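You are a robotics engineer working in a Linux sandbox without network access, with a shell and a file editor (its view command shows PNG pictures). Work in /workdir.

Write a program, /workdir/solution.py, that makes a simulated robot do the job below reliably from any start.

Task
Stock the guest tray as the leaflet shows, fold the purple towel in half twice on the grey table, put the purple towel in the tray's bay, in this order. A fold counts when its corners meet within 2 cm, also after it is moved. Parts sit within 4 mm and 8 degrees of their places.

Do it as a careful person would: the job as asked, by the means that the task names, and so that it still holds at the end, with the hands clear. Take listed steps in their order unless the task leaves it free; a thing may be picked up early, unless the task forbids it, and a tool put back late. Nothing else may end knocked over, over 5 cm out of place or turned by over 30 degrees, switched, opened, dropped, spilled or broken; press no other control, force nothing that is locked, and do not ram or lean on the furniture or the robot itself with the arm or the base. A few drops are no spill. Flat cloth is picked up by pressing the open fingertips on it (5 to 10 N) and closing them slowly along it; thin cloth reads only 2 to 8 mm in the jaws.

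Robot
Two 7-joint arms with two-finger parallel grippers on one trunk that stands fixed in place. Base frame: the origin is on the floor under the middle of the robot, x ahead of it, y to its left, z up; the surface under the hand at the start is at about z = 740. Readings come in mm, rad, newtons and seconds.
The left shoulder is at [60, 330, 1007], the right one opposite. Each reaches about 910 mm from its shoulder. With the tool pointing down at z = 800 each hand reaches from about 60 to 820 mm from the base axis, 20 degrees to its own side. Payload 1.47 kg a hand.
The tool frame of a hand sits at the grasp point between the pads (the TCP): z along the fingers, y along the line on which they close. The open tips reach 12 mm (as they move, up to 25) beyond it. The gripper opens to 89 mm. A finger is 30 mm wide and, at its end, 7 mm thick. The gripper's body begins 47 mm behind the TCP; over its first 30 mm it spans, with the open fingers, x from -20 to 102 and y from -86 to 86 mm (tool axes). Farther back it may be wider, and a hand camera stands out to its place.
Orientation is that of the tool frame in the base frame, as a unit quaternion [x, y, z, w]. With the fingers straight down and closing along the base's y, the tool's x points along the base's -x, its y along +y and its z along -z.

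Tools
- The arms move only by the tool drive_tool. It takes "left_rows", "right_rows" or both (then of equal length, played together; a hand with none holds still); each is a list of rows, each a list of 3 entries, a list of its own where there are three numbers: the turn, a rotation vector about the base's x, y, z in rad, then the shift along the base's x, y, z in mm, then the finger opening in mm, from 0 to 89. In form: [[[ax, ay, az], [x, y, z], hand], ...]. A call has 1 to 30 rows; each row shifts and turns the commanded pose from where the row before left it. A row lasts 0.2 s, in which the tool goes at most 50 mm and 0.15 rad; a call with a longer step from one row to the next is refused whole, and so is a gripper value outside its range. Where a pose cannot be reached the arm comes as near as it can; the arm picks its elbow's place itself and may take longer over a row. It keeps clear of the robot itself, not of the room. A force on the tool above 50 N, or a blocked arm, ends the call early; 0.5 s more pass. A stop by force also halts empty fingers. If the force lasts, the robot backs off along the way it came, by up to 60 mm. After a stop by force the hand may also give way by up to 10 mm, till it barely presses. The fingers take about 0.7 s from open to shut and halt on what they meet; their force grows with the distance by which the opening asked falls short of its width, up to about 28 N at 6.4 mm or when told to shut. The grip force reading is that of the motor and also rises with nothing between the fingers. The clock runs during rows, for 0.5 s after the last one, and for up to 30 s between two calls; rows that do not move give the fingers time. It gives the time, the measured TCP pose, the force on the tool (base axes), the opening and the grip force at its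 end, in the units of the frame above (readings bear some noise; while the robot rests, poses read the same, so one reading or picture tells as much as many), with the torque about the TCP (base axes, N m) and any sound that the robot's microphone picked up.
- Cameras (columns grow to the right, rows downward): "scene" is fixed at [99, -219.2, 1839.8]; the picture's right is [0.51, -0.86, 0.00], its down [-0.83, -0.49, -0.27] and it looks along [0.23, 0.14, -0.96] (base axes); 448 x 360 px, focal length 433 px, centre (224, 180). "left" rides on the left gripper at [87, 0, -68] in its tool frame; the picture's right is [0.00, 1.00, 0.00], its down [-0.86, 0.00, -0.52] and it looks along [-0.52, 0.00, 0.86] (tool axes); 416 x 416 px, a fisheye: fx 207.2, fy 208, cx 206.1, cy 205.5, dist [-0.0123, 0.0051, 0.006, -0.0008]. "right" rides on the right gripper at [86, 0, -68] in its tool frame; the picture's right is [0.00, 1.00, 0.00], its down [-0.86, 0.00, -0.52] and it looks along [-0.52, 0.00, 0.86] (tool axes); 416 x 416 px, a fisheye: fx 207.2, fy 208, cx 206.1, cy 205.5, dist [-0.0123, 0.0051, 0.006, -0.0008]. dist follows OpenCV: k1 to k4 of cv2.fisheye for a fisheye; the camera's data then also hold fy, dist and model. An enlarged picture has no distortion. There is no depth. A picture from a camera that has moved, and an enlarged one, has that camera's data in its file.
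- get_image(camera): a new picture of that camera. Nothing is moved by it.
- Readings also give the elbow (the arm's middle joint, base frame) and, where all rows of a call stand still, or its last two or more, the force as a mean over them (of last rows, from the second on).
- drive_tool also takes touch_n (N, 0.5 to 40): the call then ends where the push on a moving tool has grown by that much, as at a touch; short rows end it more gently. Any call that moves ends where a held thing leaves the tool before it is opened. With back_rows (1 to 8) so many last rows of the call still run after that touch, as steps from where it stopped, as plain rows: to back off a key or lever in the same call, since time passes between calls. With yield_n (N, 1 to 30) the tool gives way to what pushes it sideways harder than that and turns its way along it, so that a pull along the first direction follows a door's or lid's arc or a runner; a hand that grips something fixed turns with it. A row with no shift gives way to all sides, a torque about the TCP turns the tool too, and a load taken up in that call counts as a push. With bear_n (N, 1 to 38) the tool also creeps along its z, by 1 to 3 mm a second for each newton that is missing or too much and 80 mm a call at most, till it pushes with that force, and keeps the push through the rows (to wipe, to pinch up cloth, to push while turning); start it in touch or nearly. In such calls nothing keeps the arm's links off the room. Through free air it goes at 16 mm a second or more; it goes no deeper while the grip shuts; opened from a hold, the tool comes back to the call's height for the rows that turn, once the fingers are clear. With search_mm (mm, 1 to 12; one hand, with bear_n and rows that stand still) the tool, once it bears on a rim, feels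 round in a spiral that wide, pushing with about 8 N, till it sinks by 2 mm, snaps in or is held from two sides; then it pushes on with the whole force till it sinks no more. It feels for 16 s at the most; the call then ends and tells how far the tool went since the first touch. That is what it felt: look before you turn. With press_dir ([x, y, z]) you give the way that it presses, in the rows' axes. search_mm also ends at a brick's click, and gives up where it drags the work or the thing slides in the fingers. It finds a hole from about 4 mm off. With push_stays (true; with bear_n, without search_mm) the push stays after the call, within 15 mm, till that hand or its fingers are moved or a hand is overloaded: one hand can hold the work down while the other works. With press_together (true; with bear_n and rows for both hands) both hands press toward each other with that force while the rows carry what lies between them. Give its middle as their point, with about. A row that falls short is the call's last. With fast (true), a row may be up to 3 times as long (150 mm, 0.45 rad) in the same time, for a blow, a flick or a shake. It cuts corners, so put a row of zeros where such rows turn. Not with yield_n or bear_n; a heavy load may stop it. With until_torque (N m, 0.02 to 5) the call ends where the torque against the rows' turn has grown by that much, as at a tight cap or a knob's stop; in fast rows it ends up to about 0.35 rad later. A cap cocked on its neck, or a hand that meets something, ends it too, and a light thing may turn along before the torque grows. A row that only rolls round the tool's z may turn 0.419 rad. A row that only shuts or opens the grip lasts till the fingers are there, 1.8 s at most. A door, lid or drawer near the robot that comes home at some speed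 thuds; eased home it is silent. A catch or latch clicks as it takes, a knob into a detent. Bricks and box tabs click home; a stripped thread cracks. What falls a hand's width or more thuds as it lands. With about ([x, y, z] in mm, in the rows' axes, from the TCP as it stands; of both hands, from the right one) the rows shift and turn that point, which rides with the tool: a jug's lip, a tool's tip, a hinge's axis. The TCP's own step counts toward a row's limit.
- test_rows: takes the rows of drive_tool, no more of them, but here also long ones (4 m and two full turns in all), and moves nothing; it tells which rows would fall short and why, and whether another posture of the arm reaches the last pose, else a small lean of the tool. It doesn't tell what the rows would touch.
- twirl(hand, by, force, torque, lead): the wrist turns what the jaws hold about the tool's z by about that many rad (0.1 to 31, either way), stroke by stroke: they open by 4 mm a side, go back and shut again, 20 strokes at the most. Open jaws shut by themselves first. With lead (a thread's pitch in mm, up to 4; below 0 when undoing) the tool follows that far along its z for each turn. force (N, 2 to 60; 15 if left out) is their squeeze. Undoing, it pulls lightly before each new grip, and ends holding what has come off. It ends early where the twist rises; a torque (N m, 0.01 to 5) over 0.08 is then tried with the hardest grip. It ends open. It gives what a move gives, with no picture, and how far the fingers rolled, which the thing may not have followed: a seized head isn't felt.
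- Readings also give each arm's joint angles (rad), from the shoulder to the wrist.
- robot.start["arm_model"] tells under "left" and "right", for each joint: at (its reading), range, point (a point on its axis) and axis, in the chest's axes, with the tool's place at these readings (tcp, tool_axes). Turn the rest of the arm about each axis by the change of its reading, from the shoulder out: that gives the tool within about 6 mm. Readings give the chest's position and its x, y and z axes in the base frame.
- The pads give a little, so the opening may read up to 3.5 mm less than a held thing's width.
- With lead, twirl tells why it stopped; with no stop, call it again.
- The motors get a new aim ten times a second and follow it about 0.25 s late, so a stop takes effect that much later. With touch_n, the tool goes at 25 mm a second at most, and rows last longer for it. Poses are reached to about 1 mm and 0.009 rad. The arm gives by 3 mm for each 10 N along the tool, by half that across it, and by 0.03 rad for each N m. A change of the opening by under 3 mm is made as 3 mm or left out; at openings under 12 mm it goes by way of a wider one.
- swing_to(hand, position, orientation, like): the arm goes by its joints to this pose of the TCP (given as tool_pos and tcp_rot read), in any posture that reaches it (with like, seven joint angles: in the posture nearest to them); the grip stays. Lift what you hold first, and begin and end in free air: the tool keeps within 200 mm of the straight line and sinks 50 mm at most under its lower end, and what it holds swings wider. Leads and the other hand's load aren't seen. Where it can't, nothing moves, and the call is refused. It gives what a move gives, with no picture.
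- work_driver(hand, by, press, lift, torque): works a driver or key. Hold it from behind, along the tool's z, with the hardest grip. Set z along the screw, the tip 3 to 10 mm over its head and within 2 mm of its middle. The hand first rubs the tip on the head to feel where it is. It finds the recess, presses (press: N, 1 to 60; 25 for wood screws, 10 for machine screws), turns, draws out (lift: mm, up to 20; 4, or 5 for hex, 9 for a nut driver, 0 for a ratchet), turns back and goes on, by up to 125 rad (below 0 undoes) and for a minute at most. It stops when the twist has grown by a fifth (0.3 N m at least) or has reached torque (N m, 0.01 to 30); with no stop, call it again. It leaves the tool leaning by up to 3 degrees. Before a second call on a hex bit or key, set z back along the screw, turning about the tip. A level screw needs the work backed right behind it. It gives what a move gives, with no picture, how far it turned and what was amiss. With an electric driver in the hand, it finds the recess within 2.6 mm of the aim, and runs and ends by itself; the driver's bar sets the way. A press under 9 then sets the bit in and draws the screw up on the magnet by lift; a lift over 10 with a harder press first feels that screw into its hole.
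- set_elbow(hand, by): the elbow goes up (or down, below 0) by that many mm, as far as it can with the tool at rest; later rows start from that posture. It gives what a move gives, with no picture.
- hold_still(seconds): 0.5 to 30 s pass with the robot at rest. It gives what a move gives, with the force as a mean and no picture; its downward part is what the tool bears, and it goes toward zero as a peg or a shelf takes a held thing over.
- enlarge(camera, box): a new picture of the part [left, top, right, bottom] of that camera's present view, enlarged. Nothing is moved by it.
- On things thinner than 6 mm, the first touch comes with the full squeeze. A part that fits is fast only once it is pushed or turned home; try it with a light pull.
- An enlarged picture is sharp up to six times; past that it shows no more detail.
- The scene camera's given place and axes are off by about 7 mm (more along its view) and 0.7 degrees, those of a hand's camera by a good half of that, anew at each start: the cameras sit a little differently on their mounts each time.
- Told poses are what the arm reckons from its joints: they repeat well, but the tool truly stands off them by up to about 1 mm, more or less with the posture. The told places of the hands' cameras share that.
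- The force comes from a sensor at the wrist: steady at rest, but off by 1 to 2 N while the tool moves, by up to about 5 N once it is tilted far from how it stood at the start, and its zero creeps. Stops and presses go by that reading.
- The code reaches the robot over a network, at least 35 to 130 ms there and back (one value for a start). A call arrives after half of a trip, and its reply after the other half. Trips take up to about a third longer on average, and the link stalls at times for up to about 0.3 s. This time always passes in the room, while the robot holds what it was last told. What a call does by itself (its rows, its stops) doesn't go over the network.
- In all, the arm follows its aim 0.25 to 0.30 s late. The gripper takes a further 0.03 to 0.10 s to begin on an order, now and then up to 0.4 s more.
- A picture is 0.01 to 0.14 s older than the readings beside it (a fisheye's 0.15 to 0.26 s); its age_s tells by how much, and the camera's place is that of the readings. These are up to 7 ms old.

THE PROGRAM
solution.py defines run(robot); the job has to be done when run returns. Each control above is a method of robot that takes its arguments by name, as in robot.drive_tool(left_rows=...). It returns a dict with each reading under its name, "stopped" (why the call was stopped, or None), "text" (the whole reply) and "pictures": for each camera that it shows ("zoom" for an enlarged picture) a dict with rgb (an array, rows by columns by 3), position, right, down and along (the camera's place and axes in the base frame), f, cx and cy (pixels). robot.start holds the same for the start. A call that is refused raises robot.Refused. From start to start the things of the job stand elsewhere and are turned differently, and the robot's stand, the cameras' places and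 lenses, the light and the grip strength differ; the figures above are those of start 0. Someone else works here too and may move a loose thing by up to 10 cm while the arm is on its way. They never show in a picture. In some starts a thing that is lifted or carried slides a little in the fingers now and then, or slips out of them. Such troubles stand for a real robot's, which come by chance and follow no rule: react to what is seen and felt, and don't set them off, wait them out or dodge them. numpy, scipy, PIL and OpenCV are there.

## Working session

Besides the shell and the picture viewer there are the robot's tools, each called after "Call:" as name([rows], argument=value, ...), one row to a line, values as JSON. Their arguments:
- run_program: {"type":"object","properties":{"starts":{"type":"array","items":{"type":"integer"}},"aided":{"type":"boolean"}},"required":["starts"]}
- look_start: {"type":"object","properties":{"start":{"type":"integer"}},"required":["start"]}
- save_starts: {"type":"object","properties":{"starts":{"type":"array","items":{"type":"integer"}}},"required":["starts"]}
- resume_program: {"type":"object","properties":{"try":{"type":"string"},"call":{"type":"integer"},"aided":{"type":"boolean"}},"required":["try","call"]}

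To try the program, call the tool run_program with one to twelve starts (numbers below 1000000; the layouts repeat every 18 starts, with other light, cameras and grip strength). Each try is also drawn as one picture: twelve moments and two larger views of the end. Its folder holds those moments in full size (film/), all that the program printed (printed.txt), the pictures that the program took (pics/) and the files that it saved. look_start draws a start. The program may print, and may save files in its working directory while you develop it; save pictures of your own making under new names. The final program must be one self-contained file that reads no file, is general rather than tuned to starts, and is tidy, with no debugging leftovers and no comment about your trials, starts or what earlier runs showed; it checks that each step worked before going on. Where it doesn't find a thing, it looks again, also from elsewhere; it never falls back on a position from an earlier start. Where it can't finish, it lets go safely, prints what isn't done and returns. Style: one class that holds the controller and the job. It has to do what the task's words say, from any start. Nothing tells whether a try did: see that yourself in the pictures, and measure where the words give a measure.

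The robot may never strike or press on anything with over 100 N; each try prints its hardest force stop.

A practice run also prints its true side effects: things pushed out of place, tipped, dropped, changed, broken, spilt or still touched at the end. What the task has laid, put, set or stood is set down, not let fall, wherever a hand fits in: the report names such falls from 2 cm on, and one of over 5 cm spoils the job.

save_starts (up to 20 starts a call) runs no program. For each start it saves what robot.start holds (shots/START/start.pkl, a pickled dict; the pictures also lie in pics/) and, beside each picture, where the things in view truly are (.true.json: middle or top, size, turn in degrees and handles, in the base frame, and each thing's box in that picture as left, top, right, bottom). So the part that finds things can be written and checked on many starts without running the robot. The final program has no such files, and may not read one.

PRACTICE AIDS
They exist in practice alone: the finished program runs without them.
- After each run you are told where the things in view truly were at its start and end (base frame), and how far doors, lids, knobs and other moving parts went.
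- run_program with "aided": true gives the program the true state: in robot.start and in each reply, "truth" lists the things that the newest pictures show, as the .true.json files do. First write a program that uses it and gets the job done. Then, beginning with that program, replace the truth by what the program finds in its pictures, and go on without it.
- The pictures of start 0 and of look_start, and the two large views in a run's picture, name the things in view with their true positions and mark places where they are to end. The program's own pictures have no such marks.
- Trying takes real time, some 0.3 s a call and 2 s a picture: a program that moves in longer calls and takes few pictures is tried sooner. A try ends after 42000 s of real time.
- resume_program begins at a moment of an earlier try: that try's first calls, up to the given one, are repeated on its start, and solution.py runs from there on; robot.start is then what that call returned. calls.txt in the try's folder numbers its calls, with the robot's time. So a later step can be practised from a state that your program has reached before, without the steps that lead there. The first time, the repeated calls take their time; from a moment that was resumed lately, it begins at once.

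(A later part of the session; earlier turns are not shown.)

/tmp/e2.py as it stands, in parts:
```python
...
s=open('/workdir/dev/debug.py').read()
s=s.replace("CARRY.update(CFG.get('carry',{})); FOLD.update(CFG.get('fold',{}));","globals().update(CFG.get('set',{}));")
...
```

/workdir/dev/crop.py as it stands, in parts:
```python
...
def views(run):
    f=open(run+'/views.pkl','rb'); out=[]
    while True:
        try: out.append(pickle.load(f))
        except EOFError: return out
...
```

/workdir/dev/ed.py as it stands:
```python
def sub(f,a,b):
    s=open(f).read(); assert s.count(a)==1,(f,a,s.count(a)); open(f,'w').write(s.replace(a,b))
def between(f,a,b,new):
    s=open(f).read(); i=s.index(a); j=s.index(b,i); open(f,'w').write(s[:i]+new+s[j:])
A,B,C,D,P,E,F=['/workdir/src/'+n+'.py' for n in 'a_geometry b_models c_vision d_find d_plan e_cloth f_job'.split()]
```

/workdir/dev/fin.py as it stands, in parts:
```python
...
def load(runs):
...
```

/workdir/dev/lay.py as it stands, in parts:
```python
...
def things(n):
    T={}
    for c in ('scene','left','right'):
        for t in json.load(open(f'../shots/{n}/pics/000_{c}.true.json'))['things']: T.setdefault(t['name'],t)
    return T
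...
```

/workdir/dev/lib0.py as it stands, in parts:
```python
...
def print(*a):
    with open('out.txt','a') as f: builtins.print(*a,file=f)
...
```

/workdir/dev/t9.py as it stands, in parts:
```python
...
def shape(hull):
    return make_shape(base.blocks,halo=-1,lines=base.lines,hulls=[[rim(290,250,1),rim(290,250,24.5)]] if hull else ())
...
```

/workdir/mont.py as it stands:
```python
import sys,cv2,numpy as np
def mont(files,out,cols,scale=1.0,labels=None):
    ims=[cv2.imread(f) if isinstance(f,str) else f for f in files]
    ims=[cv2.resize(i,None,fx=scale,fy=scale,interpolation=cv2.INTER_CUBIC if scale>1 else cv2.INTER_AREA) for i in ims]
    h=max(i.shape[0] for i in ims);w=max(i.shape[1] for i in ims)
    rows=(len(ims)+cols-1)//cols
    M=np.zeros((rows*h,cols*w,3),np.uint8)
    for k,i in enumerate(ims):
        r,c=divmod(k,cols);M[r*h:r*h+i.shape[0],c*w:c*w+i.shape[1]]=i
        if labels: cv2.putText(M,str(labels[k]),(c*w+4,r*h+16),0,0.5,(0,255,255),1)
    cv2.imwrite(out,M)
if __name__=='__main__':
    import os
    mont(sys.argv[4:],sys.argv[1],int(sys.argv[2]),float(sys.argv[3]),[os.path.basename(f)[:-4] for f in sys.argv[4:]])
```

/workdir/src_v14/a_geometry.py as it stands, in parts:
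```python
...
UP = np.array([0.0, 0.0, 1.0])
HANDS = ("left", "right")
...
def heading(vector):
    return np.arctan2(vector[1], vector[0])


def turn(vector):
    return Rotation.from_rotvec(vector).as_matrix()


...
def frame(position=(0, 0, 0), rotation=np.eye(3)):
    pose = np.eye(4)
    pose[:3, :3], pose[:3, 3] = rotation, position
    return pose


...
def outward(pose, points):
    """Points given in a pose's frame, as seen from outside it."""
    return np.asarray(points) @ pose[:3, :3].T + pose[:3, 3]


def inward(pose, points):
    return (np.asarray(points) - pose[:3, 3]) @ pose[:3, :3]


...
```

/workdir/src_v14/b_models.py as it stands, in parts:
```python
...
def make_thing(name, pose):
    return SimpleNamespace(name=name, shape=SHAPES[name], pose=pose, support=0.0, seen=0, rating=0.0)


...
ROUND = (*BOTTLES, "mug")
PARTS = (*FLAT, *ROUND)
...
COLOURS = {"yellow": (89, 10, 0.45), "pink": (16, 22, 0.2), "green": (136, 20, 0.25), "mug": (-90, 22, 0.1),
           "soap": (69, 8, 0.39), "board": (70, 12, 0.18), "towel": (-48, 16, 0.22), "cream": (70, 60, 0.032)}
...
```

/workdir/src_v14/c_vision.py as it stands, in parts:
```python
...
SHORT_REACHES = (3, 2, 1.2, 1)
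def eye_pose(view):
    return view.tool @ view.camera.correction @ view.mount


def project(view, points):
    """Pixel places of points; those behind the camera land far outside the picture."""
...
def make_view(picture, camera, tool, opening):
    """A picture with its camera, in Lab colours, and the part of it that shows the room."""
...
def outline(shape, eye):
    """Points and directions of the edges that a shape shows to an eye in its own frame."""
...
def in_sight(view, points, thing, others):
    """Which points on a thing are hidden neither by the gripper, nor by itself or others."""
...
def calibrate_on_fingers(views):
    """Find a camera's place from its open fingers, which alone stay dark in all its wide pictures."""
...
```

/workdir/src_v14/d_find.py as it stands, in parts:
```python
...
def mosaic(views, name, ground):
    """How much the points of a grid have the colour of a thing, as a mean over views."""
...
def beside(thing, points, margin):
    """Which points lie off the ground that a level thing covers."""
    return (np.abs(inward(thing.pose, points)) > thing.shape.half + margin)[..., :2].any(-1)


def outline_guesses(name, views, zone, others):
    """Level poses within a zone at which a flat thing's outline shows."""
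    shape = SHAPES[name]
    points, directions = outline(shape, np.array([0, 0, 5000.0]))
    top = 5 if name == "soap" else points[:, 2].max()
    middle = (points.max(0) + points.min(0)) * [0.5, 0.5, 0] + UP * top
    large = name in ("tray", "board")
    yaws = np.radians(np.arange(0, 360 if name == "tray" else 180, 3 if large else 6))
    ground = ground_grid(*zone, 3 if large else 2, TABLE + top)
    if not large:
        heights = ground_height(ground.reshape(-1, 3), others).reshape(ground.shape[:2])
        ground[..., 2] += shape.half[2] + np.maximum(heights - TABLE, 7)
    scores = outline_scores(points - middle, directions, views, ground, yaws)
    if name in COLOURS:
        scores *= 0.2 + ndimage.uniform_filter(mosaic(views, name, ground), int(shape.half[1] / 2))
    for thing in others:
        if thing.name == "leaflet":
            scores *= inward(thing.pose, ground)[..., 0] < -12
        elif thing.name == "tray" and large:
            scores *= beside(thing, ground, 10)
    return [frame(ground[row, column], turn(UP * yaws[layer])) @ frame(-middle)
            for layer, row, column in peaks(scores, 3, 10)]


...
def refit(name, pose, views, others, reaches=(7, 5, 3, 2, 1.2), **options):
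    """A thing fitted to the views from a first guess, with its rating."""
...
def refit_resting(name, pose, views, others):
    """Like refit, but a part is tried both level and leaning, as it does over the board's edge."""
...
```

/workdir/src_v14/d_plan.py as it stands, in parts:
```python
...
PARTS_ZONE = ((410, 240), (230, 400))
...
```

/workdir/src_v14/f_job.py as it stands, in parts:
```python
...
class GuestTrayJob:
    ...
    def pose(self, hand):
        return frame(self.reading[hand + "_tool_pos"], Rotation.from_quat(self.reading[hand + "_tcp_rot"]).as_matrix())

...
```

```bash
cd /workdir && cat dev/debug.py | cut -c1-240 | head -130; cat dev/t46.py | cut -c1-220 | head -30; cat dev/ds.py | head -40 | cut -c1-220
```

```text
# ---- dev only
import pickle, time, traceback, builtins
def log(*a):
    with open('out.txt','a') as f: builtins.print(*a,file=f)
np.set_printoptions(precision=1,suppress=True,linewidth=200)
NAMES={'dish':'white soap dish','rack':'bamboo soap rack','soap':'orange guest soap','mug':'blue tooth mug','green':'green guest bottle','pink':'pink guest bottle','yellow':'yellow guest bottle','tray':'bamboo guest tray','board':'toiletrie
def fk(m,q):
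    P=np.array(m['point'],float); A=np.array(m['axis'],float)
    for i in range(7):
        r=turn(A[i]*(q[i]-m['at'][i])); P[i+1:]=(P[i+1:]-P[i])@r.T+P[i]; A[i+1:]=A[i+1:]@r.T
    return P,A
class Spy:
    elbow=wrist=0
    def __init__(s,robot): s.r=robot; s.start=robot.start; s.Refused=robot.Refused; s.calls=0; s.truth={}; s.pics=0
    def __getattr__(s,k):
        def call(**a):
            s.calls+=1; r=getattr(s.r,k)(**a); s.last=r
            if k in('get_image','enlarge'):
                T=r.get('truth') or []; T=T['things'] if isinstance(T,dict) else T
                s.truth={t['name']:t for t in T} if k=='get_image' and a['camera']=='scene' else {**s.truth,**{t['name']:t for t in T}}
            if 'left_joint angles' in r and 'arm_model' in s.start:
                P,A=fk(s.start['arm_model']['left'],r['left_joint angles']); e=max((P[3]+150*A[3])[1],0); w=(P[5]+120*A[5])[1]
                s.elbow=max(s.elbow,e); s.wrist=max(s.wrist,w)
                if k not in('get_image','enlarge','test_rows') and ('left_rows' in a or a.get('hand')=='left'):
                    with open('joints.txt','a') as f: builtins.print('c%d t%.0f %s'%(s.calls,r['clock'],k[:5]),'tool %4d %4d %4d'%tuple(r['left_tool_pos']),'q',' '.join('%5.2f'%x for x in r['left_joint angles']),'elbow %4d %4d %4d'%tuple(r[
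            if r.get('stopped'): log('      stop:',r['stopped'][:70])
            if k=='test_rows' and 'every row' not in r['text']: log('      test:',r['text'][:150])
            if 'sound' in r and r['sound']: log('      sound:',r['sound'])
            return r
        return call
class Debug(GuestTrayJob):
    depth=0
    def look(s,hand,*a,**k):
        v=super().look(hand,*a,**k); r=s.robot
        pickle.dump(dict(n=r.pics,hand=hand,picture=next(iter(r.last['pictures'].values())),tool=v.tool,width=s.width(hand),correction=v.camera.correction.copy(),grey=v.camera.grey,
                         things={n:t.pose for n,t in s.things.items()},truth=dict(r.truth),clock=s.reading['clock']),open('views.pkl','ab'))
        r.pics+=1; return v
    def note(s,t):
        super().note(t); s.tell(t)
    def tell(s,t):
        T=s.robot.truth.get(NAMES.get(t.name)); e=''
        if T and t.name=='towel': e='size %s '%t.size+('err %s'%(t.corners-T['own_corners'])[:,:2].round().astype(int).tolist() if t.size[0]>260 else 'c0 err %s '%(t.corners[0]-T['own_corners'][0])[:2]+s.stack())
        elif T and t.name=='leaflet': e='err %s'%(t.pose[:2,3]-T['centre'][:2]+[96.5,0])
        elif T: e='err %s tilt %.0f/%s yaw %.1f'%((t.pose[:3,3]-T['centre'])[:3 if t.name in PARTS else 2],np.degrees(np.arccos(min(1,t.pose[2,2]))),T['tilt'],(np.degrees(heading(t.pose[:3,0]))-T['yaw']+90)%180-90 if t.name not in ROUND els
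        log('    pic%d %s %s yaw %.0f r%.2f'%(s.robot.pics-1,t.name,t.pose[:3,3],np.degrees(heading(t.pose[:3,0])),t.rating),e)
        pickle.dump(dict(n=s.robot.pics-1,name=t.name,pose=t.pose),open('notes.pkl','ab'))
    def stack(s):
        T=s.robot.truth.get('purple towel')
        if not T: return ''
        c=np.array(T['own_corners']); m=np.array(T['centre']); g=m-c.mean(0); sp=np.linalg.norm((c[:,None]-c[None])[...,:2],axis=2).max()
        an=heading(g)+np.arctan2(61,86) if sp<100 else heading(c[0]-c[1])-np.pi/2; L=(c-c[0])@turn(UP*an)
        if sp>100: return 'HALF left %s right %s top %d'%((L[3]-L[0]).round(),(L[2]-L[1]).round(),T['top_z']-740)
        out=' '.join('%3d,%3d,%2d'%(*L[i,:2],c[i,2]-740) for i in(0,3,2,1))+' top %d SPREAD %.0f at %s %.0fdeg'%(T['top_z']-740,sp,c[0,:2],np.degrees(an))
        tr=s.things['tray'].pose
        if abs(inward(tr,m)[:2]).max()<140: out+=' BAY mid %s c0 %s turn %.0f'%(inward(tr,m).round(),inward(tr,c[0]).round(),np.degrees(wrap(an-heading(tr[:3,0])-np.pi/2)))
        return out
    def check_hold(s,hands,n):
        log('    hold',[(s.width(h),s.reading[h+'_grip_force'],round(s.pose(h)[2,3])) for h in hands]); super().check_hold(hands,n)
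    def peek(s,tag,h='right'):
        s.look(h); T=s.robot.truth['purple towel']; tr=s.things['towel'].pose; t=inward(tr,backed(s.pose(h),-25)[:3,3]); c=inward(tr,T['own_corners'])[[0,3,2,1]]
        log('    PEEK %-7s w%4.1f tips %4d%4d%4d |'%(tag,s.width(h),*t),' |'.join('%4d%4d%4d'%tuple(x.round()) for x in c),'| mid',inward(tr,T['centre']).round(),'top %d'%(T['top_z']-740))
    def pinch(s,grips,*a):
        super().pinch(grips,*a)
    def scoop(s,h,place,u,side):
        s.peek('before'); log('   scoop side',side); d=s.drive
        def dr(p,*a,**k):
            r=d(p,*a,**k)
            if 'bear_n' in k: log('    BEAR first %.1f second %.1f lean %.2f'%(s.fingertip_place(h,u)[2]-740,s.fingertip_place(h,-u)[2]-740,np.linalg.norm(posture(h,s.pose(h))[0])),s.reading[h+'_ft_force'],s.reading[h+'_grip_force'])
            return r
        s.drive=dr
        try: super().scoop(h,place,u,side)
        finally: del s.drive
        s.peek('pinched')
    def final(s):
        s.travel('right',s.station(*np.clip(s.things['tray'].pose[:2,3],(340,-520),(480,0)),0,935),89); s.look('right'); log('FINAL',s.stack())
    def slide_towel(s,spot,n):
        if spot is not None: log('    SLIDE',n,(spot-s.things['towel'].pose)[:2,3])
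        return super().slide_towel(spot,n)
    def release(s,sides,*a):
        if len(a)==5: s.bpeek('down'); log('   side',sides)
        super().release(sides,*a)
        if len(a)==5: s.bpeek('free')
    def quick(s):
        T=s.robot.start['truth']; T={t['name']:t for t in (T['things'] if isinstance(T,dict) else T)}
        s.swing("right", pointing_down((400, -380, 1000), 0)); s.swing("left", pointing_down((400, 290, 1000), -np.pi / 2)); s.note(find_walls([s.look("left")]))
        views=s.survey(); T.update(s.robot.truth)
        for h in HANDS: calibrate_on_fingers(views[h])
        for n in('tray','board'): s.things[n]=make_thing(n,frame([*T[NAMES[n]]['centre'][:2],TABLE],turn(UP*np.radians(T[NAMES[n]]['yaw']))))
        for n in ROUND: s.things[n]=make_thing(n,frame(T[NAMES[n]]['centre'])) if T[NAMES[n]]['centre'][2]>775 else make_thing(n,frame([500,900,700]))
        s.things['leaflet']=make_thing('leaflet',frame(np.r_[T[NAMES['leaflet']]['centre'][:2],TABLE]-[96.5,0,0])); s.brink=T['grey table']['top'][0]-415
        fit([s.things['tray']],views['right'],[],(3,2,1.5,1),LEVEL_DOUBT,camera=s.cameras['right'])
        R={n:s.things.pop(n) for n in ROUND}; s.note(find_towel(views['left']+views['right'],6)); s.fold_towel(); s.things.update(R); s.carry_towel()
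    def stock_tray(s):
        if not CFG.get('towel'): super().stock_tray()
    def lower(s,goal,entry,direct):
        if direct and CFG.get('offset') and s.load.name in('dish',*ROUND) and s.load.name not in CFG: CFG[s.load.name]=1; goal=shifted(goal,goal[:3,1]*CFG['offset'])
        return super().lower(goal,entry,direct)
    def measure_tray(s,h,*a):
        if s.load and s.load.name=='bundle': s.bpeek('hang')
        super().measure_tray(h,*a)
    def inspect(s):
        if CFG.get('towel'): s.seated=set(PARTS); return s.look_around('right',s.things['tray'].pose[:3,3])
        v=super().inspect()
        for n in('soap',*ROUND):
            t=refit_expected(n,s.seat(n),v,s.others(n),[np.eye(4)]); log('    inspect',n,'r%.2f'%t.rating,misfit(n,t.pose,s.seat(n))*[1,1,57.3])
        return v
    def prepare(s):
        super().prepare()
        for n in('tray','board'): s.tell(s.things[n])
        for h in HANDS: log('   cam',h,s.cameras[h].correction[:3,3],1e3*Rotation.from_matrix(s.cameras[h].correction[:3,:3]).as_rotvec())
    def plan(s,*a):
        p=super().plan(*a)
        if p: log('   plan',p.name,p.hand,'direct' if p.direct else p.goal[:3,3],'cost %.1f w%.0f/%.0f'%(p.cost,p.width,p.slack),'lean/swivel',np.array([[np.linalg.norm(posture(p.hand,q)[0]),posture(p.hand,q)[1]] for q in(p.take,p.put)]).ra
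        return p
    def set_grip(s,h,o):
        super().set_grip(h,o); log('    grip %.0f -> %.1f %.0fN'%(o,s.width(h),s.reading[h+'_grip_force']),s.pose(h)[:3,3],'F',s.reading[h+'_ft_force'])
    def measure_load(s,*a):
        old=s.load.hold; super().measure_load(*a)
        log('    hold change',(s.load.hold-old)[:3,3],np.degrees(turn_between(old,s.load.hold)))
    def drive(s,paths,*a,**k):
        r=super().drive(paths,*a,**k)
        if 'touch_n' in k or k.get('step')==10:
            for h,p in paths.items(): log('    ','touch' if 'touch_n' in k else 'servo',r,(s.pose(h)-p[-1])[:3,3],1e3*turn_between(p[-1],s.pose(h)),'F',s.reading[h+'_ft_force'])
        return r
    def check(s,h,n):
        super().check(h,n); log('    misfit',misfit(n,s.things[n].pose,s.seat(n))*[1,1,57.3],n in s.seated)
def bpeek(s,tag):
    h='right'; s.look(h); T=s.robot.truth['purple towel']; tr=s.things['tray'].pose@frame(BAY,turn(UP*np.pi/2)); c=inward(tr,T['own_corners'])[[0,3,2,1]]
exec(open('/workdir/dev/arm.py').read())
import time
WALL={6:468,1:516,0:614,5:614,7:614,8:614,3:662,13:662,15:662}
for L in range(18):
    w=pickle.load(open('/workdir/dev/world%d.pkl'%L,'rb')); T={n:make_thing(n,p) for n,p in w.items()}
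    T['walls']=make_thing('walls',frame([500,WALL.get(L,565),740])); out=[]
    for n in PARTS:
        oth=[t for t in T.values() if t.name!=n]
        o=takings('left',T[n],oth,[]); r=takings('right',T[n],oth,[])
        reach=np.linalg.norm((T[n].pose[:3,3]-SHOULDERS['left'])[:2])
        if not (o or r) or reach<290 or (not r and o[0].cost>8): out.append('%s(r%.0f) %s %s'%(n,reach,'%.1f w%.0f l%.1f'%(o[0].cost,o[0].width,np.linalg.norm(posture('left',o[0].take)[0])) if o else None,'R%.1f'%r[0].co
        if n in FLAT: del T[n]
        else: del T[n]
    print(L,out)
import pickle,glob,sys,os,time
sys.path.insert(0,'/workdir')
from mont import mont
for f in sorted(glob.glob('/workdir/src/[a-e]_*.py')): exec(compile(open(f).read(),f,'exec'))
np.set_printoptions(precision=2,suppress=True,linewidth=170)
def load(path):
    if isinstance(path,int): path=glob.glob('/workdir/runs/01[89]_start%d'%(path+18))[0]
    L=pickle.load(open(path+'/log.pkl','rb')); C={h:SimpleNamespace(correction=np.eye(4),grey=None) for h in HANDS}; V=[]; T={}
    for p in L:
        h=p['cam']; q,R,o=p[h+'_T']; v=make_view(p,C[h],frame(q,R),o); v.tag=p['tag']; v.hand=h; V.append(v)
        for t in p['truth'] or []: T.setdefault(t['name'],t)
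    return V,C,T
def draw(v,things=(),s=1,others=(),col=(255,0,0)):
    im=np.clip(v.rgb*255,0,255).astype('u1'); im[v.room<0.5]//=2; im=cv2.resize(im,None,fx=s,fy=s,interpolation=cv2.INTER_CUBIC)
    for t in things:
        P,_=outline(t.shape,inward(t.pose,eye_pose(v)[:3,3])); P=outward(t.pose,P); P=P[in_sight(v,P,t,others)]
        for u in project(v,P)*s:
            if 0<=u[0]<im.shape[1]-1 and 0<=u[1]<im.shape[0]-1: im[int(u[1]),int(u[0])]=col
    return im[...,::-1].copy()
def show(ims,cols,s=1,labels=None): mont(ims,'/workdir/v/a.png',cols,s,labels)
def measure(lines,S,reach=1.2,tags=None,names=None):
    """per loop: shift x,y,z and growth in x,y"""
    for k,line in enumerate(lines):
        A=[];B=[];Wt=[]; c=(line.max(0)+line.min(0))/2; h=np.ptp(line,axis=0)/2+1e-6
        for th,W in S:
            t=SimpleNamespace(shape=SimpleNamespace(**{**vars(th.shape),'lines':[line],'hulls':[]}),pose=th.pose)
            for v in W:
                if tags and v.tag not in tags: continue
                m=match_edges(v,t,(),reach)
                if m is None: continue
                P,g,o,w=m; P=(inward(th.pose,P)-c)/h; g=g@th.pose[:3,:3]; n=np.hypot(0.4,0.2*np.linalg.norm(g,axis=1))
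                A.append(np.c_[g,g[:,:2]*P[:,:2]]/n[:,None]); B.append(o/n); Wt.append(w)
        A,B,Wt=map(np.concatenate,(A,B,Wt)); x=np.zeros(5)
        for i in range(12):
            w=Wt/(1+(A@x-B)**2); x=np.linalg.solve((A.T*w)@A+np.eye(5),(A.T*w)@B)
        print(k,'centre',c+x[:3],'size',2*(h[:2]+x[3:]),'was',c,2*h[:2],'support %.2f'%w.mean())
NAMES={'dish':'white soap dish','rack':'bamboo soap rack','soap':'orange guest soap','mug':'blue tooth mug','green':'green guest bottle','pink':'pink guest bottle','yellow':'yellow guest bottle'}
def loadc(n):
    V,C,T=load(n)
    for h in HANDS: calibrate_on_fingers([v for v in V if v.hand==h and v.fisheye is not None])
```

```bash
cd /workdir && cat > dev/rp.py <<'E'
import pickle,glob,sys,os,time
sys.path.insert(0,'/workdir')
from mont import mont
for f in sorted(glob.glob('/workdir/src/[a-e]_*.py')): exec(compile(open(f).read(),f,'exec'))
np.set_printoptions(precision=2,suppress=True,linewidth=170)
NAMES={'dish':'white soap dish','rack':'bamboo soap rack','soap':'orange guest soap','mug':'blue tooth mug','green':'green guest bottle','pink':'pink guest bottle','yellow':'yellow guest bottle','tray':'bamboo guest tray','board':'toiletries board'}
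def recs(run,n=999):
    f=open('/workdir/runs/%s/views.pkl'%run,'rb'); D=[]
    try:
        while len(D)<n: D.append(pickle.load(f))
    except EOFError: pass
    return D
def first(run):
    D=recs(run,13); C={h:SimpleNamespace(correction=np.eye(4),grey=None) for h in HANDS}; V={h:[] for h in HANDS}
    for i,d in enumerate(D):
        v=make_view(d['picture'],C[d['hand']],d['tool'],d['width'])
        if i: V[d['hand']].append(v)
    for h in HANDS: calibrate_on_fingers(V[h])
    return V,D[-1]['truth']
def view_of(d):
    return make_view(d['picture'],SimpleNamespace(correction=d['correction'],grey=d['grey']),d['tool'],d['width'])
def draw(v,things=(),s=1,others=(),col=(255,0,0)):
    im=np.clip(v.rgb*255,0,255).astype('u1'); im[v.room<0.5]//=2; im=cv2.resize(im,None,fx=s,fy=s,interpolation=cv2.INTER_CUBIC)
    for t in things:
        P,_=outline(t.shape,inward(t.pose,eye_pose(v)[:3,3])); P=outward(t.pose,P); P=P[in_sight(v,P,t,others)]
        for u in project(v,P)*s:
            if 0<=u[0]<im.shape[1]-1 and 0<=u[1]<im.shape[0]-1: im[int(u[1]),int(u[0])]=col
    return im[...,::-1].copy()
def crop(v,point,things=(),half=30,s=5):
    u=np.clip(project(v,np.array(point,float)),half,len(v.room)-half).astype(int); im=draw(v,things,s)
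    return im[(u[1]-half)*s:(u[1]+half)*s,(u[0]-half)*s:(u[0]+half)*s]
def show(ims,cols,s=1,labels=None): mont(ims,'/workdir/v/a.png',cols,s,labels)
E
cat > dev/t50.py <<'E'
exec(open('/workdir/dev/rp.py').read())
V,T=first('067_start78'); D=recs('067_start78',14); things={n:make_thing(n,p) for n,p in D[13]['things'].items()}
oth=[t for n,t in things.items() if n!='rack']; print(list(things)); t=T[NAMES['rack']]; print(t)
for g in outline_guesses('rack',V['left'],PARTS_ZONE,oth):
    f=refit('rack',g,V['left'],oth); print(g[:3,3],np.degrees(heading(g[:3,0])),f.pose[:3,3],f.rating)
p=frame(t['centre'],turn(UP*np.radians(t['yaw']))); f=refit_resting('rack',p,V['left'],oth); print(f.pose,f.rating,f.seen)
show([crop(v,t['centre']) for v in V['left']]+[crop(v,t['centre'],[f]) for v in V['left']],6,0.7)
E
python3 dev/t50.py
```

```text
['walls', 'tray', 'leaflet', 'yellow', 'pink', 'green', 'mug', 'soap', 'dish', 'rack']
{'name': 'bamboo soap rack', 'centre': [309.0, 304.0, 750.0], 'size': [70.0, 44.0, 9.0], 'yaw': -78.0, 'tilt': 17, 'foot_top_z': [739.0, 761.0]}
[426.  302.  751.5] 108.0 [431.14 302.04 757.09] 0.25261686123209387
[442.  -50.  751.5] 0.0 [440.37 -47.86 740.66] 0.20234342446630404
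[404.  294.  751.5] 108.0 [405.81 293.43 757.28] 0.255445125719104
[[  0.22   0.93  -0.3  312.  ]
 [ -0.98   0.21  -0.05 304.29]
 [  0.01   0.3    0.95 750.95]
 [  0.     0.     0.     1.  ]] 0.5128656209499011 864
```

View /workdir/v/a.png

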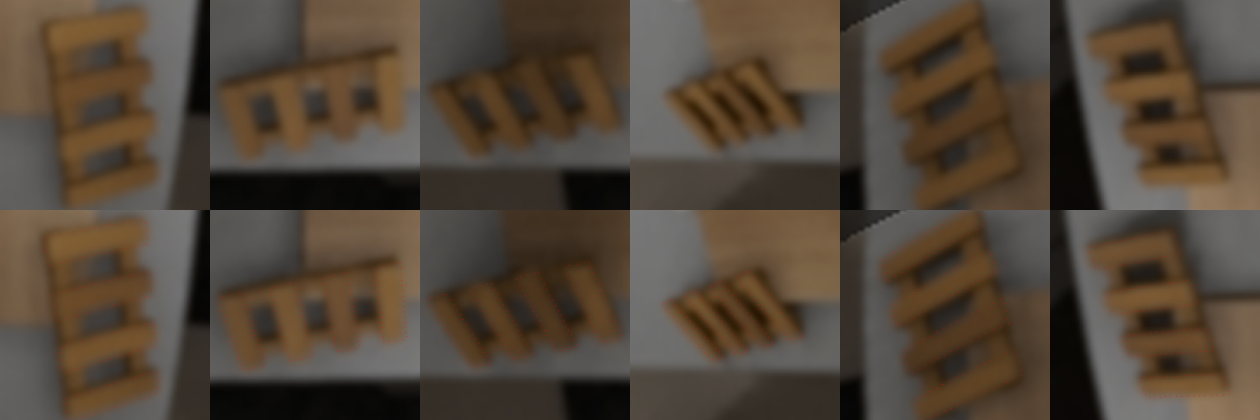

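```bash
cd /workdir && cat > dev/t51.py <<'E'
exec(open('/workdir/dev/rp.py').read())
import re
runs=[os.path.basename(d) for d in sorted(glob.glob('/workdir/runs/06[2347]_start*'))+sorted(glob.glob('/workdir/runs/066_start*'))]
runs=runs[int(sys.argv[1])::2]
_peaks=peaks
for run in runs:
    try: V,T=first(run); D=recs(run,14)
    except Exception as e: print(run,e); continue
    if run.startswith('066'): continue
    things={n:make_thing(n,p) for n,p in D[13]['things'].items()}; out=run
    for name,known in(('soap',()),('dish',('soap',)),('rack',('soap','dish'))):
        oth=[t for n,t in things.items() if n in('walls','tray','leaflet',*ROUND,*known)]; S={}
        def peaks(s,c,a): S['s']=s.copy(); S['p']=_peaks(s,12,a); return S['p']
        G=outline_guesses(name,V['left'],PARTS_ZONE,oth); c=np.array(T[NAMES[name]]['centre']); sc=[S['s'][p] for p in S['p']]
        d=[np.linalg.norm(g[:2,3]-c[:2]) for g in G]; k=next((i for i,x in enumerate(d) if x<9),-1)
        false=max([s for s,x in zip(sc,d) if x>35] or [0])
        out+=' | %s t%2d rank %2d %.2f vs %.2f'%(name,T[NAMES[name]]['tilt'],k,sc[k] if k>=0 else 0,false)
    print(out,flush=True)
E
(python3 dev/t51.py 0 > /tmp/o0 & python3 dev/t51.py 1 > /tmp/o1; wait); sort /tmp/o0 /tmp/o1
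```

```text
062_start13 [Errno 2] No such file or directory: '/workdir/runs/062_start13/views.pkl'
062_start15 [Errno 2] No such file or directory: '/workdir/runs/062_start15/views.pkl'
062_start3 [Errno 2] No such file or directory: '/workdir/runs/062_start3/views.pkl'
063_start37 [Errno 2] No such file or directory: '/workdir/runs/063_start37/views.pkl'
063_start39 [Errno 2] No such file or directory: '/workdir/runs/063_start39/views.pkl'
063_start41 | soap t13 rank  0 0.78 vs 0.24 | dish t 0 rank  0 0.60 vs 0.47 | rack t 0 rank  0 0.45 vs 0.30
063_start42 [Errno 2] No such file or directory: '/workdir/runs/063_start42/views.pkl'
063_start43 [Errno 2] No such file or directory: '/workdir/runs/063_start43/views.pkl'
063_start44 [Errno 2] No such file or directory: '/workdir/runs/063_start44/views.pkl'
063_start45 [Errno 2] No such file or directory: '/workdir/runs/063_start45/views.pkl'
063_start46 [Errno 2] No such file or directory: '/workdir/runs/063_start46/views.pkl'
063_start48 [Errno 2] No such file or directory: '/workdir/runs/063_start48/views.pkl'
063_start49 [Errno 2] No such file or directory: '/workdir/runs/063_start49/views.pkl'
063_start50 [Errno 2] No such file or directory: '/workdir/runs/063_start50/views.pkl'
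063_start52 [Errno 2] No such file or directory: '/workdir/runs/063_start52/views.pkl'
064_start233 | soap t 0 rank  0 0.79 vs 0.24 | dish t 0 rank  0 0.60 vs 0.41 | rack t 0 rank  0 0.44 vs 0.31
064_start54 | soap t 0 rank  0 0.82 vs 0.25 | dish t 0 rank  0 0.60 vs 0.39 | rack t 0 rank  0 0.42 vs 0.23
064_start55 | soap t 0 rank  0 0.73 vs 0.21 | dish t 0 rank  0 0.67 vs 0.43 | rack t 0 rank  0 0.47 vs 0.26
064_start56 | soap t 0 rank  0 0.61 vs 0.15 | dish t 0 rank  0 0.65 vs 0.37 | rack t 0 rank  0 0.44 vs 0.28
064_start58 | soap t 0 rank  0 0.52 vs 0.28 | dish t 0 rank  0 0.63 vs 0.44 | rack t13 rank  0 0.40 vs 0.28
064_start59 | soap t13 rank  0 0.78 vs 0.25 | dish t 0 rank  0 0.62 vs 0.47 | rack t 0 rank  0 0.44 vs 0.30
064_start60 | soap t 0 rank  0 0.81 vs 0.36 | dish t 0 rank  0 0.68 vs 0.43 | rack t17 rank  2 0.27 vs 0.30
064_start61 | soap t 0 rank  0 0.87 vs 0.26 | dish t10 rank  0 0.59 vs 0.42 | rack t 0 rank  0 0.43 vs 0.35
064_start62 | soap t14 rank  0 0.77 vs 0.20 | dish t 0 rank  0 0.64 vs 0.45 | rack t 0 rank  0 0.46 vs 0.33
064_start65 | soap t 0 rank  0 0.47 vs 0.22 | dish t 0 rank  0 0.70 vs 0.52 | rack t 0 rank  0 0.44 vs 0.27
064_start67 | soap t16 rank  0 0.69 vs 0.18 | dish t 0 rank  0 0.61 vs 0.36 | rack t 0 rank  0 0.46 vs 0.27
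064_start69 | soap t 0 rank  0 0.75 vs 0.28 | dish t 0 rank  0 0.64 vs 0.43 | rack t 0 rank  0 0.40 vs 0.27
067_start72 | soap t 0 rank  0 0.80 vs 0.25 | dish t 0 rank  0 0.62 vs 0.41 | rack t 0 rank  0 0.42 vs 0.24
067_start73 | soap t 0 rank  0 0.36 vs 0.19 | dish t 0 rank  0 0.68 vs 0.39 | rack t 0 rank  0 0.44 vs 0.26
067_start74 | soap t 0 rank  0 0.89 vs 0.21 | dish t 0 rank  0 0.69 vs 0.43 | rack t 0 rank  0 0.48 vs 0.29
067_start75 | soap t 0 rank  0 0.83 vs 0.16 | dish t 0 rank  0 0.61 vs 0.40 | rack t 0 rank  0 0.41 vs 0.27
067_start76 | soap t 0 rank  0 0.89 vs 0.27 | dish t 0 rank  0 0.63 vs 0.45 | rack t13 rank  0 0.38 vs 0.28
067_start77 | soap t13 rank  0 0.73 vs 0.22 | dish t 0 rank  0 0.61 vs 0.45 | rack t 0 rank  0 0.45 vs 0.28
067_start78 | soap t 0 rank  0 0.53 vs 0.40 | dish t 0 rank  0 0.70 vs 0.45 | rack t17 rank  4 0.27 vs 0.30
067_start79 | soap t 0 rank  0 0.72 vs 0.22 | dish t10 rank  0 0.59 vs 0.42 | rack t 0 rank  0 0.43 vs 0.32
067_start80 | soap t14 rank  0 0.76 vs 0.19 | dish t 0 rank  0 0.62 vs 0.45 | rack t 0 rank  0 0.46 vs 0.30
067_start81 | soap t 0 rank  0 0.91 vs 0.27 | dish t10 rank  0 0.59 vs 0.44 | rack t 0 rank  0 0.48 vs 0.30
067_start82 | soap t 0 rank  0 0.87 vs 0.31 | dish t11 rank  0 0.56 vs 0.40 | rack t17 rank  0 0.35 vs 0.24
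067_start83 | soap t 0 rank  0 0.89 vs 0.22 | dish t 0 rank  0 0.69 vs 0.51 | rack t 0 rank  0 0.44 vs 0.28
```

```bash
cd /workdir && python3 - <<'E'
exec(open('/workdir/dev/ed.py').read())
sub(D,'''    if name in COLOURS:
        scores *= 0.2 + ndimage.uniform_filter(mosaic(views, name, ground), int(shape.half[1] / 2))
''','''    colour = "board" if name == "rack" else name
    if colour in COLOURS:
        scores *= 0.2 + ndimage.uniform_filter(mosaic(views, colour, ground), int(shape.half[1] / 2))
''')
sub(D,'''            scores *= beside(thing, ground, 10)
''','''            scores *= beside(thing, ground, 10)
        elif thing.name in PARTS and not large:
            scores[:, (np.abs(inward(thing.pose, ground)) < thing.shape.half + 8).all(-1)] *= 0.6
''')
sub(D,'peaks(scores, 3, 10)]','peaks(scores, 3 if large else 6, 10)]')
E
(python3 dev/t51.py 0 > /tmp/o0 & python3 dev/t51.py 1 > /tmp/o1; wait); sort /tmp/o0 /tmp/o1 | grep -v Errno
```

```text
063_start41 | soap t13 rank  0 0.78 vs 0.24 | dish t 0 rank  0 0.60 vs 0.40 | rack t 0 rank  0 0.52 vs 0.24
064_start233 | soap t 0 rank  0 0.79 vs 0.24 | dish t 0 rank  0 0.60 vs 0.41 | rack t 0 rank  0 0.51 vs 0.23
064_start54 | soap t 0 rank  0 0.82 vs 0.25 | dish t 0 rank  0 0.60 vs 0.39 | rack t 0 rank  0 0.47 vs 0.22
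064_start55 | soap t 0 rank  0 0.73 vs 0.21 | dish t 0 rank  0 0.67 vs 0.43 | rack t 0 rank  0 0.54 vs 0.28
064_start56 | soap t 0 rank  0 0.61 vs 0.15 | dish t 0 rank  0 0.65 vs 0.37 | rack t 0 rank  0 0.47 vs 0.24
064_start58 | soap t 0 rank  0 0.52 vs 0.28 | dish t 0 rank  0 0.63 vs 0.39 | rack t13 rank  0 0.40 vs 0.25
064_start59 | soap t13 rank  0 0.78 vs 0.25 | dish t 0 rank  0 0.62 vs 0.38 | rack t 0 rank  0 0.51 vs 0.26
064_start60 | soap t 0 rank  0 0.81 vs 0.36 | dish t 0 rank  0 0.68 vs 0.41 | rack t17 rank  0 0.28 vs 0.22
064_start61 | soap t 0 rank  0 0.87 vs 0.26 | dish t10 rank  0 0.59 vs 0.42 | rack t 0 rank  0 0.48 vs 0.20
064_start62 | soap t14 rank  0 0.77 vs 0.20 | dish t 0 rank  0 0.64 vs 0.45 | rack t 0 rank  0 0.45 vs 0.26
064_start65 | soap t 0 rank  0 0.47 vs 0.22 | dish t 0 rank  0 0.70 vs 0.52 | rack t 0 rank  0 0.47 vs 0.29
064_start67 | soap t16 rank  0 0.69 vs 0.18 | dish t 0 rank  0 0.61 vs 0.36 | rack t 0 rank  0 0.51 vs 0.25
064_start69 | soap t 0 rank  0 0.75 vs 0.28 | dish t 0 rank  0 0.64 vs 0.43 | rack t 0 rank  0 0.45 vs 0.30
067_start72 | soap t 0 rank  0 0.80 vs 0.25 | dish t 0 rank  0 0.62 vs 0.41 | rack t 0 rank  0 0.47 vs 0.23
067_start73 | soap t 0 rank  0 0.36 vs 0.19 | dish t 0 rank  0 0.68 vs 0.39 | rack t 0 rank  0 0.51 vs 0.29
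067_start74 | soap t 0 rank  0 0.89 vs 0.21 | dish t 0 rank  0 0.69 vs 0.43 | rack t 0 rank  0 0.51 vs 0.26
067_start75 | soap t 0 rank  0 0.83 vs 0.16 | dish t 0 rank  0 0.61 vs 0.40 | rack t 0 rank  0 0.38 vs 0.31
067_start76 | soap t 0 rank  0 0.89 vs 0.27 | dish t 0 rank  0 0.63 vs 0.39 | rack t13 rank  0 0.38 vs 0.26
067_start77 | soap t13 rank  0 0.73 vs 0.22 | dish t 0 rank  0 0.61 vs 0.38 | rack t 0 rank  0 0.52 vs 0.22
067_start78 | soap t 0 rank  0 0.53 vs 0.40 | dish t 0 rank  0 0.70 vs 0.43 | rack t17 rank  0 0.29 vs 0.22
067_start79 | soap t 0 rank  0 0.72 vs 0.22 | dish t10 rank  0 0.59 vs 0.42 | rack t 0 rank  0 0.45 vs 0.20
067_start80 | soap t14 rank  0 0.76 vs 0.19 | dish t 0 rank  0 0.62 vs 0.45 | rack t 0 rank  0 0.44 vs 0.27
067_start81 | soap t 0 rank  0 0.91 vs 0.27 | dish t10 rank  0 0.59 vs 0.44 | rack t 0 rank  0 0.50 vs 0.31
067_start82 | soap t 0 rank  0 0.87 vs 0.31 | dish t11 rank  0 0.56 vs 0.40 | rack t17 rank  0 0.36 vs 0.25
067_start83 | soap t 0 rank  0 0.89 vs 0.22 | dish t 0 rank  0 0.69 vs 0.51 | rack t 0 rank  0 0.46 vs 0.28
```

```bash
cd /workdir && sed -n 28,110p runs/067_start74/out.txt | cut -c1-200; cat dev/mf.py | cut -c1-250
```

```text
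    pic12 pink [285.4 106.1 790. ] yaw 10 r0.76 err [ 0.4 -0.9  0. ] tilt 0/0 yaw 0.0
    pic12 green [282.6 204.3 790. ] yaw 2 r0.77 err [ 0.6 -0.7  0. ] tilt 0/0 yaw 0.0
    pic12 mug [412.6 175.6 790. ] yaw 3 r0.64 err [ 0.6 -0.4  0. ] tilt 0/0 yaw 0.0
    pic12 tray [ 413.3 -373.4  740. ] yaw 180 r0.63 err [ 0.3 -0.4] tilt 0/0 yaw -0.3
    pic12 board [353.3 235.5 740. ] yaw 89 r0.71 err [ 0.3 -0.5] tilt 0/0 yaw 0.3
   cam left [ 1.4  3.8 -8.4] [-2.5  3.   0.8]
   cam right [ 1.6  1.5 -0.8] [-3.2 -2.7  4.6]
stock dish [t53 c39 cpu13]
   plan dish left [405. -30. 753.] cost 5.7 w56/16 lean/swivel [ 0.  -0.9  0.  -0.5]
 pick  [t70 c41 cpu13]
  swing left [t72 c42 cpu13]
    pic13 dish [303.  368.4 758. ] yaw 134 r0.71 err [-0.  -0.6  0. ] tilt 0/0 yaw 0.3
     touch False [-0.3  0.4  0.1] [-1.6 -3.7  1.1] F [0.4, -0.2, -0.1]
    grip 46 -> 55.9 26N [308.7 362.4 779.2] F [0.0, 0.1, 0.0]
 put False [t83 c49 cpu14]
  swing left [t85 c51 cpu14]
    pic14 dish [405.2 -29.9 773.4] yaw 105 r0.61 err [0.2 0.1 1.4] tilt 0/0 yaw 0.2
    hold change [ 0.4  0.1 -0.7] [-0.2  0.1 -0.2]
     servo False [0.5 0.  0.4] [ 4.6 -4.   3.3] F [0.3, -0.3, -0.8]
      stop: stopped in row 9 (left hand): the force on the tool changed by as much
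     touch True [ 0.4 -0.3  8.2] [ 4.6 -4.   3.3] F [0.4, -0.3, 1.1]
    grip 64 -> 64.0 0N [407.5 -38.6 775.4] F [0.5, -0.1, -0.3]
    grip 89 -> 88.8 0N [407.8 -38.6 834.9] F [0.4, -0.4, -0.1]
    pic15 dish [405.6 -30.6 755. ] yaw 105 r0.75 err [ 0.6 -0.6  1. ] tilt 0/0 yaw 0.1
    misfit [268.7  13.   74.6] False
 swing left [t99 c61 cpu15]
   plan dish right direct cost 0.2 w56/16 lean/swivel [ 0.   1.1  0.  -0.2]
 pick  [t102 c64 cpu15]
    pic16 dish [404.8 -30.3 754.7] yaw 105 r0.70 err [-0.2 -0.3  0.7] tilt 0/0 yaw 0.1
     touch False [ 0.3 -0.5  0.8] [ 0.6  3.1 -2.7] F [-0.2, 0.0, -0.2]
    grip 46 -> 55.9 26N [405.4 -30.8 776.7] F [-0.4, -0.3, 0.2]
 put True [t114 c70 cpu15]
    pic17 dish [ 325.9 -287.9  787. ] yaw -0 r0.72 err [-0.1  0.1  0. ] tilt 1/1 yaw -0.3
    pic18 tray [ 413.7 -374.3  740. ] yaw 180 r0.79 err [ 0.7 -1.3] tilt 0/0 yaw -0.5
    hold change [0.4 0.3 1.2] [-0.2 -0.1 -0. ]
     servo False [ 0.5  0.4 -0.1] [ 2.9 -1.9  4.3] F [-0.3, -0.2, -0.9]
      stop: stopped in row 9 (right hand): the force on the tool changed by as muc
     touch True [-0.4  0.5  2.5] [ 3.   0.1 -5.7] F [-0.4, -0.2, -0.3]
    grip 64 -> 64.0 0N [ 326.1 -287.2  790.7] F [-0.1, -0.2, -0.3]
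    grip 89 -> 88.8 0N [ 326.1 -287.4  850.5] F [0.0, -0.2, -0.2]
    pic20 tray [ 413.6 -374.3  740. ] yaw 180 r0.81 err [ 0.6 -1.3] tilt 0/0 yaw -0.5
    pic20 dish [ 327.  -287.3  768.7] yaw -1 r0.81 err [ 0.  -0.3  0.7] tilt 0/0 yaw 0.3
    misfit [0.6 0.7 0.3] True
stock rack [t127 c81 cpu16]
   plan rack right direct cost 2.5 w44/16 lean/swivel [ 0.   0.5  0.  -0.2]
 pick  [t127 c82 cpu16]
    pic21 rack [401.3 270.3 753.5] yaw 89 r0.60 err [0.3 0.3 0.5] tilt 0/0 yaw 0.3
     touch False [-0.3 -0.4 -0.1] [-2.8  0.  -1.5] F [-0.3, -0.4, -0.2]
    grip 34 -> 44.0 26N [400.9 260.9 774.7] F [-0.4, -0.1, -0.2]
 put True [t140 c88 cpu16]
    pic22 rack [ 326.5 -288.6  799.2] yaw -0 r0.57 err [-0.5 -0.6  0.2] tilt 0/0 yaw -0.1
    pic23 tray [ 413.8 -374.4  740. ] yaw 180 r0.77 err [ 0.8 -1.4] tilt 0/0 yaw -0.4
    hold change [ 0.8  0.3 -0.5] [ 0.3 -0.3  0.1]
     servo False [-0.1  0.5  0.3] [ 0.7  1.2 -2.9] F [-0.2, -0.3, -0.3]
     touch False [ 0.3 -0.4 -0.2] [ 2.7  3.2 -2.9] F [-0.2, -0.3, -0.3]
    grip 52 -> 52.4 0N [ 317.4 -288.1  802.3] F [-0.2, -0.2, -0.3]
    grip 89 -> 88.8 0N [ 317.3 -287.8  862.4] F [-0.1, -0.4, 0.0]
    pic25 tray [ 413.6 -374.   740. ] yaw 180 r0.82 err [ 0.6 -1. ] tilt 0/0 yaw -0.5
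    pic25 rack [ 326.7 -288.5  766.7] yaw -0 r0.67 err [-0.3  0.5 -0.3] tilt 1/0 yaw -0.0
    misfit [1.  0.2 1.1] True
stock soap [t152 c99 cpu17]
   plan soap right direct cost 4.1 w62/16 lean/swivel [0.2 0.4 0.2 1.4]
 pick  [t152 c100 cpu18]
    pic26 soap [307.9 261.5 762. ] yaw -1 r0.69 err [-0.1  0.5 -0. ] tilt 0/0 yaw 0.2
     touch False [-0.3 -0.1 -0.6] [-1.7 -3.8 -5.3] F [-0.2, -0.3, 0.0]
    grip 52 -> 62.1 26N [307.7 259.8 781.5] F [-0.3, -0.2, 0.6]
 put True [t165 c106 cpu18]
    pic27 soap [ 326.5 -287.8  806. ] yaw -0 r0.62 err [ 0.5  0.2 -0. ] tilt 2/0 yaw -0.2
    pic28 tray [ 414.  -371.1  740. ] yaw 180 r0.56 err [1.  1.9] tilt 0/0 yaw -0.5
    hold change [ 0.5 -0.1 -0.6] [ 0.2  2.  -0.1]
     servo False [0.4 0.4 0.3] [ 0.9 -0.5  5.5] F [-0.4, 0.1, -0.5]
      stop: stopped in row 9 (right hand): the force on the tool changed by as muc
     touch True [0.8 0.9 2.2] [ 0.9  0.2 -3. ] F [0.0, -0.1, 0.8]
    grip 70 -> 69.9 0N [ 327.8 -284.9  804.9] F [-0.3, -0.4, 0.0]
    grip 89 -> 88.8 0N [ 327.5 -288.3  864.7] F [-0.4, 0.0, -0.2]
 search tray right [t178 c117 cpu18]
    pic33 tray [ 413.6 -373.4  740. ] yaw 180 r0.79 err [ 0.6 -0.4] tilt 0/0 yaw -0.3
    pic33 tray [ 413.5 -371.3  740. ] yaw 180 r0.44 err [0.5 1.7] tilt 0/0 yaw -0.2
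    pic33 soap [ 328.  -284.7  784.5] yaw -1 r0.68 err [-0.  -0.7 -0.5] tilt 1/0 yaw 0.3
    misfit [1.7 0.5 0.7] True
stock yellow [t196 c124 cpu19]
   plan yellow right direct cost 0.8 w28/16 lean/swivel [ 0.  -0.5  0.  -0.4]
 pick  [t196 c125 cpu20]
import sys,re,glob,pickle,numpy as np
exec(''.join(open(f).read() for f in sorted(glob.glob('/workdir/src/[a-b]_*.py'))))
NAMES={'dish':'white soap dish','rack':'bamboo soap rack','soap':'orange guest soap','mug':'blue tooth mug','green':'green guest bottle','pink':'pink guest bottle','yellow':'yellow guest bottle','tray':'bamboo guest tray'}
for run in sys.argv[1:]:
  for d in sorted(glob.glob('/workdir/runs/%s_start*'%run),key=lambda d:int(d.split('start')[1])):
    f=open(d+'/views.pkl','rb'); T=None
    try:
        while 1: T=pickle.load(f)['truth'] or T
    except EOFError: pass
    L=open(d+'/out.txt').read().split('\n'); seen={}
    for i,l in enumerate(L):
        if l.strip().startswith('misfit'):
            v=[float(x) for x in re.findall(r'[\d.]+',l)]
            if v[0]<15: seen.setdefault(L[i-1].split()[1],[]).append('%.1f'%v[0])
    out='%s %3s'%(run,d.split('start')[1])
    if T and NAMES['tray'] in T:
        t=T[NAMES['tray']]; P=frame([*t['centre'][:2],740],turn(UP*np.radians(t['yaw'])))
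    for n in('dish','rack','soap','mug'):
        out+=' | %s %-8s'%(n,','.join(seen.get(n,[])))
        if T and NAMES[n] in T: e=inward(P,T[NAMES[n]]['centre'])-SEATS[n]; out+=' true %4.1f %4.1f %4.1f %2.0fdeg'%(*e,(T[NAMES[n]]['yaw']-t['yaw']+90)%180-90 if n!='mug' else 0)
    print(out+' | '+' '.join(','.join(seen.get(n,[])) for n in BOTTLES))
```

```bash
cd /workdir && cat > dev/t52.py <<'E'
exec(open('/workdir/dev/rp.py').read())
D=recs('067_start74',35); V=[view_of(D[27]),view_of(D[28])]; things={n:make_thing(n,p) for n,p in D[28]['things'].items()}
oth=[t for n,t in things.items() if n!='tray']; p=things['tray'].pose; print(p[:3,3])
ims=[]
for R in((7,5,3,2,1.2),SHORT_REACHES,(1.5,1.2,1)):
    f=refit('deck',p,V,oth,R); print(R,f.pose[:3,3],f.rating,f.seen)
    ims+=[draw(v,[f],2 if len(v.room)<500 else 1,oth)[:832,:832] for v in V]
print([i.shape for i in ims])
show([cv2.resize(i,(700,700)) for i in ims[:2]+ims[-2:]],2)
E
python3 dev/t52.py; grep -h " tray \[" runs/06[47]_start*/out.txt | sed 's/.* r0/r0/' | awk '{print}' | python3 -c "
import sys,re,numpy as np
R=[]
for l in sys.stdin:
    m=re.match(r'r(\S+) err \[(.*?)\]',l)
    if m: R.append((float(m.group(1)),np.hypot(*map(float,m.group(2).split()))))
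R=np.array(R)
for a,b in((0.3,.5),(.5,.55),(.55,.6),(.6,.65),(.65,.7),(.7,.75),(.75,.8),(.8,1)):
    e=R[(R[:,0]>=a)&(R[:,0]<b),1]; print(a,b,len(e),np.percentile(e,[50,90,100]).round(1) if len(e) else '')
"
```

```text
[ 413.64 -374.    740.01]
(7, 5, 3, 2, 1.2) [ 414.01 -371.1   740.01] 0.5600618244619123 123
(3, 2, 1.2, 1) [ 414.   -371.11  740.01] 0.559131302520357 124
(1.5, 1.2, 1) [ 413.67 -375.25  740.  ] 0.41447738862367633 124
[(832, 832, 3), (832, 832, 3), (832, 832, 3), (832, 832, 3), (832, 832, 3), (832, 832, 3)]
0.3 0.5 16 [1.3 3.1 3.6]
0.5 0.55 13 [1.2 1.9 2.1]
0.55 0.6 19 [0.9 2.7 2.9]
0.6 0.65 40 [0.8 2.  4.2]
0.65 0.7 48 [0.9 2.2 2.9]
0.7 0.75 81 [0.8 1.7 2.4]
0.75 0.8 102 [1.  1.9 2.9]
0.8 1 121 [0.8 1.6 2.7]
```

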